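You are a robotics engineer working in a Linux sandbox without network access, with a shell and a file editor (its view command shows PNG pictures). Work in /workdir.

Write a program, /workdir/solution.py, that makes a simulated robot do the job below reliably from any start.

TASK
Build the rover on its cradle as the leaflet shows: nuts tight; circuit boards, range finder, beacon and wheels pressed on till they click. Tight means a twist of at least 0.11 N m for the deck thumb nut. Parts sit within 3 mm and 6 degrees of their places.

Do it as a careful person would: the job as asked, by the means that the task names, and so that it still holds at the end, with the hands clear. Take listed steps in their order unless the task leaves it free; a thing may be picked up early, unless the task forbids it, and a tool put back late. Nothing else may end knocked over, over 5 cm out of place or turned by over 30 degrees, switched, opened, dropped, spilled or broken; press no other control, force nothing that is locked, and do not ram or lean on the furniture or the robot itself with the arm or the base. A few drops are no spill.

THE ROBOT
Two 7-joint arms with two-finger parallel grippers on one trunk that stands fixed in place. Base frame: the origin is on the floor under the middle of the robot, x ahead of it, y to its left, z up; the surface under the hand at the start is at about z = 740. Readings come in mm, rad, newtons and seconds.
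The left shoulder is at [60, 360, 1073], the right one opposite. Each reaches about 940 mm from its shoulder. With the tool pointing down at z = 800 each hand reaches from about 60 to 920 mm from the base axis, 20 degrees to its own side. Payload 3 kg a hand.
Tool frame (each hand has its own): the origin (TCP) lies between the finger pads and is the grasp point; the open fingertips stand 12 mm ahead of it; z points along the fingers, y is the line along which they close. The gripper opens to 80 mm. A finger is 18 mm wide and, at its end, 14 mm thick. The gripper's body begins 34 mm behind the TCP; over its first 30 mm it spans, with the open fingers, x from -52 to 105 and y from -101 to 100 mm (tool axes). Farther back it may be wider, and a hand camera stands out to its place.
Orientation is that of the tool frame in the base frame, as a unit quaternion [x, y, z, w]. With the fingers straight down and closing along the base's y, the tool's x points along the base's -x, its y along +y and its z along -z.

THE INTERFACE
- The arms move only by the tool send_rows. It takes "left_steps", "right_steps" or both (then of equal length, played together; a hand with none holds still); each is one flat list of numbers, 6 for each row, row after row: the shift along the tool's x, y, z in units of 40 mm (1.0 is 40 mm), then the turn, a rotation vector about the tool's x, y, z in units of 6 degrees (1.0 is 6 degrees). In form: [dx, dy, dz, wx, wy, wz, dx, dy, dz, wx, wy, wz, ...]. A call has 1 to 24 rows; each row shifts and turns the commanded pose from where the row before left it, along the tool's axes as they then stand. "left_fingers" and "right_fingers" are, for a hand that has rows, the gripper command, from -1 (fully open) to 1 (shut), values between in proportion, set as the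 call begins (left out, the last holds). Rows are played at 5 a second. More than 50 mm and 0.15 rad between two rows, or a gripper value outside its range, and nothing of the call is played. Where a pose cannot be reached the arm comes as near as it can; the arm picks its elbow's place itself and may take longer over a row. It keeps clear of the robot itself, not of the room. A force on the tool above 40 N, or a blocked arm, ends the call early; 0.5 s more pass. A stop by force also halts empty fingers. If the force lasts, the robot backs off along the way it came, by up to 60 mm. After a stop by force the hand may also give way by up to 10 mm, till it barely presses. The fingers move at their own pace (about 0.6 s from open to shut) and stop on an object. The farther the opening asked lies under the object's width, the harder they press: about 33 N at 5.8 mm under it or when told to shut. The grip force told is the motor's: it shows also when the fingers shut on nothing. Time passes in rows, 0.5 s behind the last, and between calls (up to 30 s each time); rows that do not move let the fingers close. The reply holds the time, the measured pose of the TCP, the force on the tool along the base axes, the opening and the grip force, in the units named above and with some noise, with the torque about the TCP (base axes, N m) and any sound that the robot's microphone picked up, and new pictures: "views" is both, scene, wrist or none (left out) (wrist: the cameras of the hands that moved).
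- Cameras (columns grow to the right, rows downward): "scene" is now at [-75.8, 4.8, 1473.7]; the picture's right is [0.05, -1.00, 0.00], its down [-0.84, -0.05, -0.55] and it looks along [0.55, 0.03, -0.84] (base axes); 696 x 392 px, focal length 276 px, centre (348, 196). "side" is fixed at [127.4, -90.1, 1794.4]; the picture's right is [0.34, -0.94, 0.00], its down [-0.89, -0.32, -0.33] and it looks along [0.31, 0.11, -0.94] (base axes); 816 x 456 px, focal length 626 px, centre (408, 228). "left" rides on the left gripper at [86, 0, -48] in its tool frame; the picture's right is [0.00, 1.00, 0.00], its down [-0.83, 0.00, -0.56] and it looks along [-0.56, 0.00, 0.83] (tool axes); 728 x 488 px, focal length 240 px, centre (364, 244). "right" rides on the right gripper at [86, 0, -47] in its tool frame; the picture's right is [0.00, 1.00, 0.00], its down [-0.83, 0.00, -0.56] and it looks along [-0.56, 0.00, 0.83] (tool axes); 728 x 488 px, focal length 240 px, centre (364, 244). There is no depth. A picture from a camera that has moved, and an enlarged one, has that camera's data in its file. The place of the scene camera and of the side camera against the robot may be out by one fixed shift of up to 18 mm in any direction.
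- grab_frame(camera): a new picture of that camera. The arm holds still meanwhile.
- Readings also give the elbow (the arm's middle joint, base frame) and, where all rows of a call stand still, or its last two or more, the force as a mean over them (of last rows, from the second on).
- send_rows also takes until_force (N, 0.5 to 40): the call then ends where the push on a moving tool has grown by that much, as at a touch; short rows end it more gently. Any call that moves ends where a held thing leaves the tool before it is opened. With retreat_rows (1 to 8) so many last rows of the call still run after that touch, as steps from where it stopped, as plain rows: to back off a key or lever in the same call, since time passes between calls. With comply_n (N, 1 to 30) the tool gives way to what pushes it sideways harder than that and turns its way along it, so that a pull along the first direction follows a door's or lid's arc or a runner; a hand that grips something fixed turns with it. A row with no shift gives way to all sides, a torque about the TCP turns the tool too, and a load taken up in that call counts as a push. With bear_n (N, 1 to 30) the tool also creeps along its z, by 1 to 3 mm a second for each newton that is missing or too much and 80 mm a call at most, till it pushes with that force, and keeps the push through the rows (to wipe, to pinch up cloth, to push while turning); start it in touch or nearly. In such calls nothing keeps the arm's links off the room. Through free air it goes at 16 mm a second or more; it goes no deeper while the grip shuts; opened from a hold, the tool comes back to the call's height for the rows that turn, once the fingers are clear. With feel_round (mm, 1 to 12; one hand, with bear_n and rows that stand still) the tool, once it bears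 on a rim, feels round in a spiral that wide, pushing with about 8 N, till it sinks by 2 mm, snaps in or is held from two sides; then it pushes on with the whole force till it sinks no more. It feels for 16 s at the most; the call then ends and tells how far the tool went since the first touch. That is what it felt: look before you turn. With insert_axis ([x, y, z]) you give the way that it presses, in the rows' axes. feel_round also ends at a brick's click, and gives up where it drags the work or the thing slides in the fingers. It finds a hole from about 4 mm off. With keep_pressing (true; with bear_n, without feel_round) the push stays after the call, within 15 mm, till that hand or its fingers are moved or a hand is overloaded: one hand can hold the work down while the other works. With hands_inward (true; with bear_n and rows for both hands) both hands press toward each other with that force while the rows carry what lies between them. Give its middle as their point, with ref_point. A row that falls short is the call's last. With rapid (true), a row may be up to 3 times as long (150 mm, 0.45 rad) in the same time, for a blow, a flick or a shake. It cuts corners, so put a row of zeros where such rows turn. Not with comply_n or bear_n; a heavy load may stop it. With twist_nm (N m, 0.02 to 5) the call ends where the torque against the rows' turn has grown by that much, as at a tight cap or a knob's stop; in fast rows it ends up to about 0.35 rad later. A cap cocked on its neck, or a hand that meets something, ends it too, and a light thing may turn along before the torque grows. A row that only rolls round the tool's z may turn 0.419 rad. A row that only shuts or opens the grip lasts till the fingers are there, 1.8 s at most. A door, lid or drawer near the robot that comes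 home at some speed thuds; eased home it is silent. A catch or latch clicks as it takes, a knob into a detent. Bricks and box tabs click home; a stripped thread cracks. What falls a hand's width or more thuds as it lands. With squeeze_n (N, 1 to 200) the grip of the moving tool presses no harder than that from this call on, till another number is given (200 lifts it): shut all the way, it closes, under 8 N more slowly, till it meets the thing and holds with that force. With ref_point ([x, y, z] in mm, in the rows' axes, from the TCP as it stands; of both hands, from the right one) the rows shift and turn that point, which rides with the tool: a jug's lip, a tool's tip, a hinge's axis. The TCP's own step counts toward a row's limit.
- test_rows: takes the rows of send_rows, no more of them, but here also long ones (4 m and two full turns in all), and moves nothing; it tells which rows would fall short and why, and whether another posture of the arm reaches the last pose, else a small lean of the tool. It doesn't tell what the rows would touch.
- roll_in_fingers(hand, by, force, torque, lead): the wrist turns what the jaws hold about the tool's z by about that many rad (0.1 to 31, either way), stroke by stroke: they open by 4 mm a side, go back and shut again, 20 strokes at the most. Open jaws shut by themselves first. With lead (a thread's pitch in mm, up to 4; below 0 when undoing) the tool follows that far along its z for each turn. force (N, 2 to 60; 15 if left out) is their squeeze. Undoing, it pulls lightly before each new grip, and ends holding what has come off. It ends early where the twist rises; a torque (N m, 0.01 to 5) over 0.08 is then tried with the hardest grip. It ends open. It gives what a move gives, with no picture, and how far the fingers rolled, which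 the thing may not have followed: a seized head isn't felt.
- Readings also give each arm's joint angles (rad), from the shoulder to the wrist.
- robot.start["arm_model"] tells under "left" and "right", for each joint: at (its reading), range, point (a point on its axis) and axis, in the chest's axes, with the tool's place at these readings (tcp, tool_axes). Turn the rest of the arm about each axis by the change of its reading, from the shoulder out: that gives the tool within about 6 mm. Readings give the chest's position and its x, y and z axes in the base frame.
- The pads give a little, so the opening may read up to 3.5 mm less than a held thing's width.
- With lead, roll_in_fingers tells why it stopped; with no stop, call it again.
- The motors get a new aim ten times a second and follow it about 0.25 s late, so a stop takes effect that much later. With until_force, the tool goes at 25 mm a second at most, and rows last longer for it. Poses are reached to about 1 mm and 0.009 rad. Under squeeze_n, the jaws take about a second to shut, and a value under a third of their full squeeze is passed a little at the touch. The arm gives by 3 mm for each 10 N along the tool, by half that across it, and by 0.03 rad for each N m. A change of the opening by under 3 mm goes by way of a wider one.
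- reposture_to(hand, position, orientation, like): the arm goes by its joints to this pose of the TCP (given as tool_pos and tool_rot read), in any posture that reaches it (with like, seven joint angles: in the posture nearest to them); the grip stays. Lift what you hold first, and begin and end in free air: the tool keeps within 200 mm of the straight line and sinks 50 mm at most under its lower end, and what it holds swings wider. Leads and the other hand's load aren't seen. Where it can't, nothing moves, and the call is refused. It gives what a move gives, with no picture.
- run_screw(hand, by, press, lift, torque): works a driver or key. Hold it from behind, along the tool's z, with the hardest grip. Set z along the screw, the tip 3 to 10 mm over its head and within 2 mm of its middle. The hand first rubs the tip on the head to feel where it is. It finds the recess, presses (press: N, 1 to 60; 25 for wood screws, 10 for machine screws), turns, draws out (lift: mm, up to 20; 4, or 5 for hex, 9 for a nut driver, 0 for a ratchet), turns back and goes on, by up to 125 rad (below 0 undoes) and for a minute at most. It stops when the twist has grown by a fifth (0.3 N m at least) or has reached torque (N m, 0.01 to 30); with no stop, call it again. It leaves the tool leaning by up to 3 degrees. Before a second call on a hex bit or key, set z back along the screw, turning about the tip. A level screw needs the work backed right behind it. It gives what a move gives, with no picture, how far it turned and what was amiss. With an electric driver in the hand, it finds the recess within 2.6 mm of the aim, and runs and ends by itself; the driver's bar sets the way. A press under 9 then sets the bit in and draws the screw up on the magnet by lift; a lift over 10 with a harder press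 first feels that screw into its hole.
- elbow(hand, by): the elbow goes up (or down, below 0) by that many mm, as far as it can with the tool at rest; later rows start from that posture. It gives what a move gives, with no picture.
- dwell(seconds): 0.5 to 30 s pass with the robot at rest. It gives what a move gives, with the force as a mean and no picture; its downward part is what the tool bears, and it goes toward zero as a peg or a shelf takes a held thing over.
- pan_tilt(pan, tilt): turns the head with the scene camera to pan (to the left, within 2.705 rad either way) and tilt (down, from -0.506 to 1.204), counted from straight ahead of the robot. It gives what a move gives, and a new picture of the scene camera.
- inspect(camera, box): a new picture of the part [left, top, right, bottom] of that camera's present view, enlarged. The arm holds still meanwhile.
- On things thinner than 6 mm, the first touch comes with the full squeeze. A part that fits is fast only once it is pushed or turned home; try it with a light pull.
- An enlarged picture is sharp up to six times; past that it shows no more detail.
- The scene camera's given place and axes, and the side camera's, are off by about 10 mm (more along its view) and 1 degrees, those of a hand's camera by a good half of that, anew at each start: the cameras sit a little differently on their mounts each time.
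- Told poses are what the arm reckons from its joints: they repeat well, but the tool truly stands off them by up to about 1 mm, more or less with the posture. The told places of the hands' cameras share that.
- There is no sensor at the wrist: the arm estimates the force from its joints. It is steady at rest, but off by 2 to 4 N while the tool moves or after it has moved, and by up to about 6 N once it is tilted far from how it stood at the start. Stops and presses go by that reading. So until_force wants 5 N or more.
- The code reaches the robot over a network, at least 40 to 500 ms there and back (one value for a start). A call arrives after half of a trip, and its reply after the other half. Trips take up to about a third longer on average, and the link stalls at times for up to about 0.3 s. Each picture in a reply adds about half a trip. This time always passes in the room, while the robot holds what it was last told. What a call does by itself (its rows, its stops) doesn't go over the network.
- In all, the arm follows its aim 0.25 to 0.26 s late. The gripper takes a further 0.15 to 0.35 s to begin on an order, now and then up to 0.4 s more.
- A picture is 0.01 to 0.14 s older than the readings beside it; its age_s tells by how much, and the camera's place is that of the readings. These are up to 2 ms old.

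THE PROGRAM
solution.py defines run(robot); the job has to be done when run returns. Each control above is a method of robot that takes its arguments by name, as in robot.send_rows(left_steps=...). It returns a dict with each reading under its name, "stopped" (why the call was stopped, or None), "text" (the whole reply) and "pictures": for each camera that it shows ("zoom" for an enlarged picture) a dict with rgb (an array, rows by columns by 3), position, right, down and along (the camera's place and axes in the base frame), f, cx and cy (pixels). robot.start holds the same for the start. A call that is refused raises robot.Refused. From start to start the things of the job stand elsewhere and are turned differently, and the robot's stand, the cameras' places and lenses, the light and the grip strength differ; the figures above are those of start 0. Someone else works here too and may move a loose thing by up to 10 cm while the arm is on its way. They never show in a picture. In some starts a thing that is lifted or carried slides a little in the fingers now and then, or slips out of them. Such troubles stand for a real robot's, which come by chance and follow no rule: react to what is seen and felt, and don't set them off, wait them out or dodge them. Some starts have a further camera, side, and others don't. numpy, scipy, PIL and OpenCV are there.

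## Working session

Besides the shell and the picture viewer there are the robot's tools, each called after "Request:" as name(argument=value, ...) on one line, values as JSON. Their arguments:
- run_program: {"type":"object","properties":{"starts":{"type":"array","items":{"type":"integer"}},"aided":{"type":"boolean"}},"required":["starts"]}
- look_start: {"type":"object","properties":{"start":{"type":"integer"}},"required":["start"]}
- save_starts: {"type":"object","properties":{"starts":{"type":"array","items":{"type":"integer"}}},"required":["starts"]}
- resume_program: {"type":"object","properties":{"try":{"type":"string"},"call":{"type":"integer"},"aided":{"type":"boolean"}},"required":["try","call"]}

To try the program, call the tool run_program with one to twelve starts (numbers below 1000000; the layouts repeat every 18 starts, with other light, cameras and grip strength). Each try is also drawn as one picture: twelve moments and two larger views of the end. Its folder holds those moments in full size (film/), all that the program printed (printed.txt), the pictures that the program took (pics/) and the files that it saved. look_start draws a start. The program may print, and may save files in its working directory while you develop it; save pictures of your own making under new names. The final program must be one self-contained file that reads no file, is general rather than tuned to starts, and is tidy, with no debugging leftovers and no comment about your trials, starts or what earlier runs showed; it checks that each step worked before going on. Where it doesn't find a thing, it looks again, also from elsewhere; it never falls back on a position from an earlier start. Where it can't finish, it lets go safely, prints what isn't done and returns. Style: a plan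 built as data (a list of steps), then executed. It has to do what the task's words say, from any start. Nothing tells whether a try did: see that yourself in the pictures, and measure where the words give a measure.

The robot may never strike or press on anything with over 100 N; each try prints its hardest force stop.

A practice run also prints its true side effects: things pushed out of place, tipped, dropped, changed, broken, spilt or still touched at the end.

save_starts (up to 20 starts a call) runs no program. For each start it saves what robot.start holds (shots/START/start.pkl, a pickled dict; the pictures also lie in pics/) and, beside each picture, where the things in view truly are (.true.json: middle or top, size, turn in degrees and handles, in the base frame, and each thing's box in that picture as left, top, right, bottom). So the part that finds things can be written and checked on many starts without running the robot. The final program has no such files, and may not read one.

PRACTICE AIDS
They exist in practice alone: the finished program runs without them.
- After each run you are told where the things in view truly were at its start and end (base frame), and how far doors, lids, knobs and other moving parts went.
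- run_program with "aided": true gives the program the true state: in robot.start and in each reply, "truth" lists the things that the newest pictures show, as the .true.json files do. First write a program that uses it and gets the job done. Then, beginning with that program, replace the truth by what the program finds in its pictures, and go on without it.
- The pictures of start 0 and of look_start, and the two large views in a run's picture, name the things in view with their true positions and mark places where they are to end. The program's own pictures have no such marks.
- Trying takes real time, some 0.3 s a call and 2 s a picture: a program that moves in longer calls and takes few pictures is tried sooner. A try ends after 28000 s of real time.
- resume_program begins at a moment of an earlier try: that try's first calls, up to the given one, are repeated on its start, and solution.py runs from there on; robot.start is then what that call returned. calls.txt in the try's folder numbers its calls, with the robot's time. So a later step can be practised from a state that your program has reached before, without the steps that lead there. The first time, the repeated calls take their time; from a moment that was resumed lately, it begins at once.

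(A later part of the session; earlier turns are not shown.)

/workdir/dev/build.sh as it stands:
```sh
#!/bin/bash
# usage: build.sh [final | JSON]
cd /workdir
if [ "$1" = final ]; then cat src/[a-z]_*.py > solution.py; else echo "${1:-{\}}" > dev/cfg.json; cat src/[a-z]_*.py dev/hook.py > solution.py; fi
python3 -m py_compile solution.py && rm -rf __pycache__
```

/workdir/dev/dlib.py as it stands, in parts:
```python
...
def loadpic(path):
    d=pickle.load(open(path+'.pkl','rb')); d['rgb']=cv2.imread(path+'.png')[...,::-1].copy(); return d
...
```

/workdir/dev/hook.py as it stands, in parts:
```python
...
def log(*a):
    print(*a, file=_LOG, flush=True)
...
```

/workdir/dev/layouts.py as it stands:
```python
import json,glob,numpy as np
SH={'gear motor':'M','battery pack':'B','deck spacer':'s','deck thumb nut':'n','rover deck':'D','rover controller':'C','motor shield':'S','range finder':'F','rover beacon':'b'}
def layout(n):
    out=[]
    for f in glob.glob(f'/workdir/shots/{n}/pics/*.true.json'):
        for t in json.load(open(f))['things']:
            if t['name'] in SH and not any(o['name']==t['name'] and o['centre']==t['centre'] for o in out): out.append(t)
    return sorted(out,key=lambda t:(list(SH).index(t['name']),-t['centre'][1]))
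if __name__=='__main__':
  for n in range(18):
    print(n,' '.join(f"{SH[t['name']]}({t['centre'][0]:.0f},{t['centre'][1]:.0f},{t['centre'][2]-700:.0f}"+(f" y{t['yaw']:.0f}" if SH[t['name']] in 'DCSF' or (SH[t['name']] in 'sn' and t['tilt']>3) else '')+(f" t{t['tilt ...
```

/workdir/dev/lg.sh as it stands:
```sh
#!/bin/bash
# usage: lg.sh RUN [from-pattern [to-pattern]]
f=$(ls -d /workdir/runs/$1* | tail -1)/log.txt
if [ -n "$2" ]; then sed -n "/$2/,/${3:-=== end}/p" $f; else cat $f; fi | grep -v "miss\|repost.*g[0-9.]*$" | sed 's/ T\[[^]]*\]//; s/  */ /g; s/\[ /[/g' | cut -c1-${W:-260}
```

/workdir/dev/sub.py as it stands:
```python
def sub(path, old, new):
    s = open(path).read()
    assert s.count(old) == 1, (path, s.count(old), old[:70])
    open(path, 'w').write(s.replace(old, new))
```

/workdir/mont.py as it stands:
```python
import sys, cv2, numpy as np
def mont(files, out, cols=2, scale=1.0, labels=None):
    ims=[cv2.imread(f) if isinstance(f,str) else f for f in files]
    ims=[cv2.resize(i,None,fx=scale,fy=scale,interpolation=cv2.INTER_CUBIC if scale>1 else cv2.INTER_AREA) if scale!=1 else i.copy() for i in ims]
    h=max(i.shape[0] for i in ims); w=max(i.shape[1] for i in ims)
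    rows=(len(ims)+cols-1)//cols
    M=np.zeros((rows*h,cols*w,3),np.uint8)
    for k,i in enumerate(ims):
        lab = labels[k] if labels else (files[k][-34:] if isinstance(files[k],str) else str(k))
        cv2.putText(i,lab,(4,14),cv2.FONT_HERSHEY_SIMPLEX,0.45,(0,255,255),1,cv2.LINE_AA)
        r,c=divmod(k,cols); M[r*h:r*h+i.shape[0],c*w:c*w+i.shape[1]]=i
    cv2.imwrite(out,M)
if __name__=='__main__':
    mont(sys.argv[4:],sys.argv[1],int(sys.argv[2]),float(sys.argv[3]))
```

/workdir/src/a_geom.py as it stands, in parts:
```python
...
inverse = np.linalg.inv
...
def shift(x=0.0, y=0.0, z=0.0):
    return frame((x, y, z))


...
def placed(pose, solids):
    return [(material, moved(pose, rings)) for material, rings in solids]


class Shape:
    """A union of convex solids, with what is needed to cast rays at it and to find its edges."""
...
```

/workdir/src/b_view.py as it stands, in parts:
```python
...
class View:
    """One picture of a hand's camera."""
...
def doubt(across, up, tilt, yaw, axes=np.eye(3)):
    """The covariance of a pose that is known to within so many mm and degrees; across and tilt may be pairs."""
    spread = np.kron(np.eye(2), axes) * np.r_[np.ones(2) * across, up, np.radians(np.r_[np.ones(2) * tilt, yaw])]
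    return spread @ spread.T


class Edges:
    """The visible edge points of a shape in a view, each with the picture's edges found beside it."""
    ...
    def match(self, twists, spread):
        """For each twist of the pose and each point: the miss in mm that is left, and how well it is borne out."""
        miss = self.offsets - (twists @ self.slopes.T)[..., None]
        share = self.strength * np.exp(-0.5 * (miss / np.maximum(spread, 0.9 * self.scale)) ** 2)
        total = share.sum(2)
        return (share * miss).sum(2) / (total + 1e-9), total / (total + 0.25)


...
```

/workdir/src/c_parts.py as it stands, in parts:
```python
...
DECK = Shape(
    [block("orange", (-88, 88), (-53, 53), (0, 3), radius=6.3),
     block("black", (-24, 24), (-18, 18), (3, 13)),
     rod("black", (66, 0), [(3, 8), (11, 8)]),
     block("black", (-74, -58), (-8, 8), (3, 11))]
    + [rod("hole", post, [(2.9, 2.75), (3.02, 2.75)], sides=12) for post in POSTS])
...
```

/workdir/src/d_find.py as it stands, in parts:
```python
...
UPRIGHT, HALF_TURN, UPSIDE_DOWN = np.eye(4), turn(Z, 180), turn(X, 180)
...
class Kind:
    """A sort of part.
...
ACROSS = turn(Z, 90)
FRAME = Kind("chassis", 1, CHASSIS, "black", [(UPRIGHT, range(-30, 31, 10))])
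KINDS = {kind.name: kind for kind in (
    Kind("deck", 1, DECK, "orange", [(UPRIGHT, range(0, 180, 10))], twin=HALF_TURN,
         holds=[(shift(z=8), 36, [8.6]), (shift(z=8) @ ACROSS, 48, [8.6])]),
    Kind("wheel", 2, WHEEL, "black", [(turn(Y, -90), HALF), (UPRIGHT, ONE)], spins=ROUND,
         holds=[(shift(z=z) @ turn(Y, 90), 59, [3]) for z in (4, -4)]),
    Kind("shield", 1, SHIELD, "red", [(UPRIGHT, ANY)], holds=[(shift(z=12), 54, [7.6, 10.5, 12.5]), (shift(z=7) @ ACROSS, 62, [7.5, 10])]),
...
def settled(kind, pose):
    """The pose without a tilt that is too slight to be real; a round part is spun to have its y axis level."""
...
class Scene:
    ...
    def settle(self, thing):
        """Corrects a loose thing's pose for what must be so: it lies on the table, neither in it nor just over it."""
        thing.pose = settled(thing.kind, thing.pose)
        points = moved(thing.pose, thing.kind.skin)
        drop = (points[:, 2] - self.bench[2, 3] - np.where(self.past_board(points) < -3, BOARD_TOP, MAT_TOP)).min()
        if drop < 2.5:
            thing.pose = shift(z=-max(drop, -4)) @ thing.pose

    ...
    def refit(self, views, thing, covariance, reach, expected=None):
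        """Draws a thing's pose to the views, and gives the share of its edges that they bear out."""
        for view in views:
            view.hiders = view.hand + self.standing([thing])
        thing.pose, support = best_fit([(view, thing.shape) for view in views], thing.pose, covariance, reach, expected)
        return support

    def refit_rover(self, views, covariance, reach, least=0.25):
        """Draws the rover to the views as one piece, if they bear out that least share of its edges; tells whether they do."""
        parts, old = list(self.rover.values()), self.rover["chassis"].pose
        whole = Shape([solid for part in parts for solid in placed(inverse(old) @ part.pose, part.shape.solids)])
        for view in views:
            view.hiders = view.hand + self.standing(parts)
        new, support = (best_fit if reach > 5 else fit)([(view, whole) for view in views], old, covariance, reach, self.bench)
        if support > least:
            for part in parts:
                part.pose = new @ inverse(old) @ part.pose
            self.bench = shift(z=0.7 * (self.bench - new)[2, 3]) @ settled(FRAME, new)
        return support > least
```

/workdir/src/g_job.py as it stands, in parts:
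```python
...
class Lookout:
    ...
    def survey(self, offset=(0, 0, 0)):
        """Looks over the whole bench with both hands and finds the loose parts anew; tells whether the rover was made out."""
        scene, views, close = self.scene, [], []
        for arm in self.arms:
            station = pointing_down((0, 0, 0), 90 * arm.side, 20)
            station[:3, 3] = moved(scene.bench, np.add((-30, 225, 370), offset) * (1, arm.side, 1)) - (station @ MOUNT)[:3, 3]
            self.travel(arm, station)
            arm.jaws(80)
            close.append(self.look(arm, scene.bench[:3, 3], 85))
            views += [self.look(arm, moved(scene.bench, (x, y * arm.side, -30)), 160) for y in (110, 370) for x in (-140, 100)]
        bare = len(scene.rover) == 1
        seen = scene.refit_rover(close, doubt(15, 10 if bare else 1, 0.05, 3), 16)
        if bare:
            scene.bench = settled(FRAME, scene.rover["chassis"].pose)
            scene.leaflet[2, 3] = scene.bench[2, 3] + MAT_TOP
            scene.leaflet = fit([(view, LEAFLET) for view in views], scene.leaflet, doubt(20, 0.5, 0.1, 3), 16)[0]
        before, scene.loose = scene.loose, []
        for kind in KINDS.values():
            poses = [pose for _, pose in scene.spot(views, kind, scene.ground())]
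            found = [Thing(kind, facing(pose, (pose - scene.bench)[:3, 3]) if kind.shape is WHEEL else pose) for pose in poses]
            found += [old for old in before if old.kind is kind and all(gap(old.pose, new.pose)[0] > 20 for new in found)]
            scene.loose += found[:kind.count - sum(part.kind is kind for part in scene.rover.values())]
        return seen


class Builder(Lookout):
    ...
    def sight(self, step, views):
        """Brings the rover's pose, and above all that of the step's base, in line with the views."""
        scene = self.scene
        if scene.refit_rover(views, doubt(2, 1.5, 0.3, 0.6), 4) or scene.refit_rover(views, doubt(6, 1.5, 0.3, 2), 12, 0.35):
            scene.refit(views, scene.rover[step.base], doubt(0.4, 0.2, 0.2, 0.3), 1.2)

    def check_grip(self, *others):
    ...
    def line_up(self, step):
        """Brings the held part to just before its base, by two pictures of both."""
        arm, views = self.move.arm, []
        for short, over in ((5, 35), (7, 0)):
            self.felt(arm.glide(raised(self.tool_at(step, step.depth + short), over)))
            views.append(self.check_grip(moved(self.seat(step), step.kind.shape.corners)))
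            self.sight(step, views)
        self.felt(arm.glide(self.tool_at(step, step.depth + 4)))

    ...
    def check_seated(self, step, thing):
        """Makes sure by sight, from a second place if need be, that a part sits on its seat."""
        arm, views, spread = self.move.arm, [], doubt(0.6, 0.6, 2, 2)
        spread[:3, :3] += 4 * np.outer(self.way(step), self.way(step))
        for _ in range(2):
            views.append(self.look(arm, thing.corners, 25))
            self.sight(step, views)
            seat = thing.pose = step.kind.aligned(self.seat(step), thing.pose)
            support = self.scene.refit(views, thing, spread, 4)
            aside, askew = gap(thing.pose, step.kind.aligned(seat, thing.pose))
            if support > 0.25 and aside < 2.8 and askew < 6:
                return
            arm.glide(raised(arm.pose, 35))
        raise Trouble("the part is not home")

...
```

```bash
cd /workdir; W=200 dev/lg.sh 020_start162 '^#6[6-9] ' '^#92 ' | head -48; echo ......; W=200 dev/lg.sh 020_start162 '^#19[89] ' '^#216 ' | head -30; echo .....; grep -B4 -A4 "REFUSED" runs/020_start174/log.txt | cut -c1-250
```

```text
#67 118s send_r l 2 -> [516.2, 39.5, 865.8] F[0.4, -1.3, -1.4] w24.2 g0.0
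 SEATED [0.14 -0.29 -0.09] [0.7 0.1 -0. ]
=== right motor after call 67 real 205s cpu 26s
 plan right motor direct=True w=19.0 take [435.81 -148.48 768.85] [-180. 0. -179.7] leave [515.59 -40.27 796.5 ] [179.8 -0.3 -179.9] q=[0.61 0.5 0. 2.18 0.01 0.46 0.6 ] 0.1s
#70 125s send_r r 1 {'right_fingers': 0.35} -> [436.0, -148.5, 878.9] F[0.5, -0.5, -0.2] w25.8 g0.1
 spot motor v[71] | 0.49 [431.76 -148.9 757.29] [180. -0.3 -0. ]
 plan right motor direct=True w=19.0 take [436.67 -148.93 768.85] [180. 0. 180.] leave [515.59 -40.27 796.5 ] [179.8 -0.3 -179.9] q=[0.61 0.5 0. 2.18 0.01 0.46 0.6 ] 0.1s
#72 127s send_r r 3 -> [437.1, -149.0, 808.7] F[0.5, 1.0, 0.6] w25.8 g0.1
 refit motor v[71, 73] s=0.26 d=[0.13 0. -1.26] [-0.1 -0.4 0. ]
 !! TROUBLE the part has moved
#74 130s send_r r 3 -> [436.5, -148.9, 865.1] F[-0.5, 0.5, -0.1] w25.8 g0.0
 plan left motor direct=True w=19.0 take [436.8 -148.92 768.85] [-180. 0. 180.] leave [515.59 -40.27 796.5 ] [179.8 -0.3 -179.9] q=[0.72 0.6 0. 1.98 0. 0.56 0.72] 0.1s
#77 138s send_r l 8 {'left_fingers': 0.35} -> [436.6, -149.2, 878.5] F[0.1, 0.9, -1.7] w26.2 g0.1
 spot motor v[78] | 0.49 [439.77 -78.44 759.08] [-179.8 0.1 -21.9]
 plan NONE motor [439.77 -78.44 758.45] [180. 0. -21.9]
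 !! TROUBLE no grip is within reach
 plan NONE motor [439.77 -78.44 758.45] [180. 0. -21.9]
#81 152s send_r r 1 {'right_fingers': -1.0} -> [437.2, -84.7, 868.8] F[1.1, 0.4, -0.5] w80.0 g0.0
 spot motor v[82] | 0.51 [440.51 -78.72 758.34] [-180. -0.7 -21.9]
 plan NONE motor [440.5 -78.72 758.45] [180. 0. -21.8]
 plan NONE motor [440.5 -78.72 758.45] [180. 0. -21.8]
 plan NONE motor [440.5 -78.72 758.45] [180. 0. -21.8]
 plan right motor direct=False w=63.6 take [439.08 -78.36 764.45] [-180. 0. -99.8] leave [510.26 -290.21 764.45] [180. 0. -135.] q=[0.15 0.42 0. 2.5 0. 0.22 -0.63] 1.6s
 plan right nut direct=False w=19 take [491.11 -102.32 765.48] [180. 0. -18.7] leave [530.26 -290.19 765.48] [180. 0. -45.] q=[0.15 0.44 0. 2.44 0. 0.26 -2.21] 0.4s
#84 164s send_r r 1 {'right_fingers': 0.35} -> [491.2, -102.5, 875.7] F[-0.3, 0.2, -0.3] w26.1 g0.0
 spot nut v[85] | 0.45 [492.19 -102.41 747.72] [0.1 0. -3.5]
 plan right nut direct=False w=19 take [492.21 -102.26 767.48] [180. 0. -16.9] leave [530.26 -290.19 767.48] [180. 0. -45.] q=[0.15 0.44 0. 2.44 0. 0.26 -2.21] 0.3s
#86 166s send_r r 3 -> [491.7, -102.4, 807.5] F[0.4, 0.5, -0.9] w26.1 g0.1
 refit nut v[85, 87] s=0.57 d=[-0.14 0.08 -0.25] [0.5 0. -1.6]
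#88 168s send_r r 1 -> [492.1, -102.3, 788.9] F[0.6, -0.8, -0.8] w26.1 g0.1
#89 170s send_r r 1 {'until_force': 8} -> [492.2, -102.2, 767.3] F[0.3, -0.2, 0.2] w26.1 g0.0
#90 172s send_r r 1 {'right_fingers': 1.0} -> [492.2, -102.3, 767.3] F[0.6, 0.0, 0.2] w18.2 g44.1
#91 173s send_r r 3 -> [492.1, -102.4, 827.3] F[0.8, -0.4, -0.7] w18.2 g44.4
......
#199 364s send_r l 1 {'left_fingers': -1.0} -> [373.5, 350.8, 840.8] F[-1.0, -0.1, 0.7] w80.0 g0.1
 spot spacer v[200] | 0.71 [318.32 351.52 749.22] [160.4 88.1 -104.7]
 plan left spacer direct=True w=12 take [319.36 339.78 761.33] [-180. -44.3 95.1] leave [404.91 -52.62 796.65] [-179.7 45. -89.6] q=[1.01 0.77 0. 1.66 -0.39 1.42 -3.49] 0.3s
#202 368s send_r l 1 {'left_fingers': 0.52} -> [319.5, 339.6, 871.0] F[-1.2, 1.0, 1.2] w19.4 g0.1
 spot spacer v[203] | 0.71 [318.76 352.91 749.03] [94.1 86.2 -171. ]
 plan left spacer direct=True w=12 take [319.68 341.09 762.83] [180. -44.5 95. ] leave [404.91 -52.62 796.65] [-179.7 45. -89.6] q=[1.01 0.77 0. 1.66 -0.39 1.42 -3.49] 0.5s
#204 371s send_r l 3 -> [319.6, 341.2, 803.0] F[-0.9, 0.1, 0.6] w19.4 g0.1
 refit spacer v[203, 205] s=0.70 d=[0.09 -0.07 0.29] [-1.6 8.5 -0.3]
#206 373s send_r l 1 -> [319.7, 340.9, 785.4] F[-0.9, -0.1, 0.4] w19.4 g0.1
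#207 375s send_r l 1 {'until_force': 8} -> [319.4, 341.7, 762.4] F[-0.8, 0.2, 1.1] w19.4 g0.0
#208 376s send_r l 1 {'left_fingers': 1.0} -> [319.8, 340.1, 765.7] F[-0.5, -1.3, 12.6] w0.0 g30.7 stops so far: 1, the hardest at 40 N STOP<row 1 (left hand): the force on the tool passed its limit a
#209 378s send_r l 1 {'left_fingers': 0.52} -> [319.5, 340.0, 766.0] F[-0.2, -0.1, 1.1] w19.0 g0.0 stops so far: 1, the hardest at 40 N KEY stops so far
#210 380s send_r l 4 -> [318.7, 341.5, 861.9] F[1.3, 1.1, 0.0] w19.0 g0.2 stops so far: 1, the hardest at 40 N KEY stops so far
 plan left spacer direct=True w=12 take [319.73 341.22 763.3 ] [-180. -43.6 94.9] leave [404.91 -52.62 796.65] [-179.7 45. -89.6] q=[1.01 0.77 0. 1.66 -0.39 1.42 -3.49] 0.5s
#211 382s repost l -> [319.4, 341.3, 873.2] F[-2.0, 0.6, -2.8] w19.0 g0.0 stops so far: 1, the hardest at 40 N KEY stops so far
 spot spacer v[212] | 0.70 [321.83 353.58 749.25] [93.9 82.9 176. ]
 plan left spacer direct=True w=12 take [326.42 365.3 762.68] [159.1 -43.6 -83.2] leave [404.91 -52.62 796.65] [-179.7 45. -89.6] q=[1.01 0.77 0. 1.66 -0.39 1.42 -3.49] 0.5s
#213 386s repost l -> [354.5, 361.4, 868.9] F[0.4, 1.0, -1.6] w19.0 g0.0 stops so far: 1, the hardest at 40 N KEY stops so far
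 spot spacer v[214] | 0.71 [322.65 351.29 748.73] [-95.9 85.2 -13.6]
 refit spacer v[212, 214] s=0.51 d=[-0.91 0.28 -3.25] [-0.2 -1.7 -0.1]
 plan left spacer direct=True w=12 take [325.84 362.96 757. ] [-180. -45.4 -109.8] leave [404.91 -52.62 796.65] [-179.7 45. -89.6] q=[1.01 0.77 0. 1.66 -0.39 1.42 -3.49] 0.6s
#215 389s send_r l 4 -> [325.9, 362.8, 796.8] F[1.8, -0.5, -0.3] w19.0 g0.1 stops so far: 1, the hardest at 40 N KEY stops so far
 refit spacer v[212, 214, 216] s=0.60 d=[0.03 0.18 0.49] [1. -2.7 -0.1]
#217 391s send_r l 1 -> [326.0, 362.9, 779.6] F[-0.2, -0.2, -2.8] w19.0 g0.0 stops so far: 1, the hardest at 40 N KEY stops so far
#218 393s send_r l 1 {'until_force': 8} -> [325.9, 362.9, 757.1] F[0.4, 1.2, -1.5] w19.0 g0.0 stops so far: 1, the hardest at 40 N KEY stops so far
#219 394s send_r l 1 {'left_fingers': 1.0} -> [325.9, 363.4, 757.3] F[-1.1, 2.1, -1.1] w10.1 g44.2 stops so far: 1, the hardest at 40 N KEY stops so far
#220 396s send_r l 3 -> [325.6, 363.5, 817.3] F[0.3, 0.6, -1.2] w10.1 g44.4 stops so far: 1, the hardest at 40 N KEY stops so far
#221 397s repost l -> [325.8, 363.8, 867.3] F[0.0, -0.9, -1.7] w10.1 g43.9 stops so far: 1, the hardest at 40 N KEY stops so far
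#222 404s repost l -> [404.5, -52.5, 878.2] F[-1.9, -0.7, -0.6] w10.1 g43.6 stops so far: 1, the hardest at 40 N KEY stops so far
#223 405s send_r l 1 -> [404.7, -51.7, 868.5] F[-0.4, -0.7, 0.7] w10.1 g43.8 stops so far: 1, the hardest at 40 N KEY stops so far
.....
#270 789s send_r r 1 {'right_fingers': 1.0} -> [425.3, -414.8, 759.7] F[0.2, -1.1, 0.1] T[0.15, -0.06, -0.06] w18.2 g40.0
#271 791s send_r r 3  -> [425.1, -414.7, 819.4] F[-0.2, -0.9, -0.7] T[0.19, -0.05, -0.23] w18.2 g39.9
      miss [-0.32  0.09 -0.3 ] [0. 0. 0.]
   !! TROUBLE reposture_to was refused: it found no way there; nothing moved
#272 reposture_to REFUSED reposture_to was refused: it found no way there; nothing moved
#273 792s send_r r 2  -> [425.7, -414.3, 865.7] F[0.6, -0.2, -0.5] T[0.2, 0.0, -0.08] w18.2 g40.3
      miss [0.51 0.39 0.09] [ 0.2 -0.   0.1]
#274 793s repost r   -> [426.0, -415.0, 815.0] F[-0.5, 0.4, 0.3] T[0.08, -0.18, -0.2] w18.2 g39.9
#275 794s send_r r 2  -> [425.7, -414.7, 779.6] F[0.1, -0.5, 0.2] T[0.2, -0.04, 0.05] w18.2 g40.3
```

```bash
cd /workdir; cat > dev/t2.py <<'E'
exec(open('/workdir/dev/dlib.py').read())
import re
K=dict(KINDS,chassis=FRAME)
for r in sys.argv[1:]:
    d0=sorted(glob.glob(f'/workdir/runs/{r}*'))[-1]; step='start'; out={}
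    for l in open(d0+'/log.txt'):
        if l.startswith('==='): step=l[4:].split(' after')[0]
        m=re.match(r'\s+rover v\[(\d+)\] s=([\d.-]+)( NO)?',l)
        if not m or (step.split()[-1] in('nut',) and '175' in r): continue
        p=f'{d0}/my/{int(m[1]):04d}'; d=loadpic(p); v=View(d,d['tool'],d['mount'],d['opening']); dr=pickle.load(open(p+'.fit','rb'))
        rov=d['scene']['rover']; old=rov['chassis'][1]
        whole=Shape([s for k,T in rov.values() for s in placed(inverse(old)@T,K[k].shape.solids)])
        v.hiders=v.hand+[(K[k].shape,T) for n,(k,T) in dr.items() if n not in rov]
        out.setdefault(step.split()[-1],[]).append(int(Edges(v,whole,old,1.0).count))
    print(r,{k:sorted(v)[:3] for k,v in out.items()})
E
python dev/t2.py 020_start164 020_start162 020_start165 020_start170 020_start177 020_start178
```

```text
020_start164 {'battery': [431, 440], 'motor': [399, 518, 550], 'spacer': [93, 101, 208], 'deck': [162, 415], 'nut': [43, 124, 159], 'controller': [49], 'shield': [154], 'beacon': [129], 'finder': [133], 'wheel': [98, 131]}
020_start162 {'battery': [431, 439], 'motor': [379, 429, 488], 'spacer': [102, 103, 150], 'deck': [167, 446], 'nut': [100, 145, 325], 'controller': [45], 'shield': [205], 'beacon': [123], 'finder': [202], 'wheel': [105, 132]}
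020_start165 {'battery': [435, 436], 'motor': [404, 431, 490], 'spacer': [186, 201, 274], 'deck': [0, 0, 0], 'nut': [45, 136, 156], 'controller': [46], 'shield': [78], 'beacon': [338], 'finder': [110], 'wheel': [94, 118]}
020_start170 {'battery': [613, 804], 'motor': [418, 422, 491], 'spacer': [93, 96, 101], 'deck': [0, 0, 0], 'nut': [78, 99, 122], 'controller': [49], 'shield': [120], 'beacon': [134], 'finder': [292], 'wheel': [93, 119]}
020_start177 {'battery': [605, 753], 'motor': [378, 397, 499], 'spacer': [100, 195, 210], 'deck': [169, 454], 'nut': [50, 102, 249], 'controller': [53], 'shield': [136], 'beacon': [120], 'finder': [112], 'wheel': [78, 134]}
020_start178 {'battery': [435, 445], 'motor': [461, 529, 537], 'spacer': [162, 185, 223], 'deck': [161, 456], 'nut': [70, 121, 161], 'controller': [56], 'shield': [132], 'beacon': [130], 'finder': [308], 'wheel': [106, 112]}
```

```bash
cd /workdir; cp -r src src_old7; python - <<'E'
exec(open('dev/sub.py').read())
sub('src/d_find.py','''    Kind("deck", 1, DECK, "orange", [(UPRIGHT, range(0, 180, 10))], twin=HALF_TURN,
         holds=[(shift(z=8), 36, [8.6]), (shift(z=8) @ ACROSS, 48, [8.6])]),''','''    Kind("deck", 1, DECK, "orange", [(UPRIGHT, range(0, 180, 10))], twin=HALF_TURN, holds=[(shift(z=8) @ ACROSS, 48, [8.6])]),''')
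sub('src/d_find.py','''        """Draws the rover to the views as one piece, if they bear out that least share of its edges; tells whether they do."""''',
'''        """Draws the rover to the views as one piece, if they show it and bear out that least share of its edges; tells whether they do."""''')
sub('src/d_find.py','''        if support > least:
            for part in parts:
                part.pose = new @ inverse(old) @ part.pose
            self.bench = shift(z=0.7 * (self.bench - new)[2, 3]) @ settled(FRAME, new)
        return support > least
''','''        seen = support > least and all(sum(Edges(view, whole, pose, 1.0).count for view in views) > 25 for pose in (old, new))
        if seen:
            for part in parts:
                part.pose = new @ inverse(old) @ part.pose
            self.bench = shift(z=0.7 * (self.bench - new)[2, 3]) @ settled(FRAME, new)
        return seen
''')
sub('src/d_find.py','''        if drop < 2.5:''','''        if drop < (4.5 if thing.shape.radius < 25 else 2.5):''')
sub('src/g_job.py','''        """Brings the rover's pose, and above all that of the step's base, in line with the views."""
        scene = self.scene
        if scene.refit_rover(views, doubt(2, 1.5, 0.3, 0.6), 4) or scene.refit_rover(views, doubt(6, 1.5, 0.3, 2), 12, 0.35):
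            scene.refit(views, scene.rover[step.base], doubt(0.4, 0.2, 0.2, 0.3), 1.2)
''','''        """Brings the rover's pose, and above all that of the step's base, in line with the views; tells whether they show it."""
        scene = self.scene
        seen = scene.refit_rover(views, doubt(2, 1.5, 0.3, 0.6), 4) or scene.refit_rover(views, doubt(6, 1.5, 0.3, 2), 12, 0.35)
        if seen:
            scene.refit(views, scene.rover[step.base], doubt(0.4, 0.2, 0.2, 0.3), 1.2)
        return seen
''')
sub('src/g_job.py','''            self.sight(step, views)
            seat = thing.pose''','''            seen = self.sight(step, views)
            seat = thing.pose''')
sub('src/g_job.py','''            if support > 0.25 and aside < 2.8''','''            if seen and support > 0.25 and aside < 2.8''')
sub('src/g_job.py','doubt(15, 10 if bare else 1, 0.05, 3)','doubt(15, 10 if bare else 0.3, 0.05, 3)')
E
python - <<'E'
exec(open('/workdir/dev/dlib.py').read())
print({k:round(v.shape.radius,1) for k,v in KINDS.items()})
E
grep -n "SEATED" runs/020*/log.txt | wc -l; python - <<'E'
import glob,re,collections
import numpy as np
S=collections.defaultdict(list)
for f in sorted(glob.glob('/workdir/runs/01[89]*/log.txt')+glob.glob('/workdir/runs/020*/log.txt')):
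    if '175' in f or '147' in f: continue
    for l in open(f):
        if l.startswith('==='): step=l[4:].split(' after')[0].split()[-1]
        m=re.match(r'\s+SEATED \[(.*?)\] \[(.*?)\]',l)
        if m: S[step].append(np.r_[np.array(m[1].split(),float),np.array(m[2].split(),float)])
for k,v in S.items():
    v=np.array(v); print(k,len(v),'max|d|',np.linalg.norm(v[:,:3],axis=1).max().round(2),'zrange',v[:,2].min(),v[:,2].max(),'ang',np.linalg.norm(v[:,3:],axis=1).max().round(1))
E
```

```text
{'deck': np.float64(102.9), 'wheel': np.float64(42.8), 'shield': np.float64(41.5), 'battery': np.float64(40.9), 'controller': np.float64(45.7), 'motor': np.float64(37.5), 'beacon': np.float64(23.4), 'finder': np.float64(33.0), 'nut': np.float64(15.0), 'spacer': np.float64(13.9)}
206
battery 34 max|d| 0.76 zrange 0.18 0.68 ang 0.6
motor 68 max|d| 0.93 zrange -0.43 0.89 ang 1.7
spacer 135 max|d| 2.23 zrange 0.02 2.18 ang 2.1
deck 33 max|d| 0.95 zrange -0.17 0.78 ang 0.5
nut 132 max|d| 0.0 zrange 0.0 0.0 ang 0.0
controller 33 max|d| 0.0 zrange 0.0 0.0 ang 0.0
shield 33 max|d| 0.0 zrange 0.0 0.0 ang 0.0
beacon 32 max|d| 0.0 zrange 0.0 0.0 ang 0.0
finder 32 max|d| 0.0 zrange 0.0 0.0 ang 0.0
wheel 62 max|d| 0.0 zrange 0.0 0.0 ang 0.0
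```

```bash
cd /workdir; dev/build.sh '{}'; timeout 300 python dev/t_rand.py 110 112 0 2>&1 | tail
```

```text
110 ok [ 580. -150.] picks 21 24s
111 ok [580.   0.] picks 20 24s
112 ok [480.   0.] picks 21 46s
```

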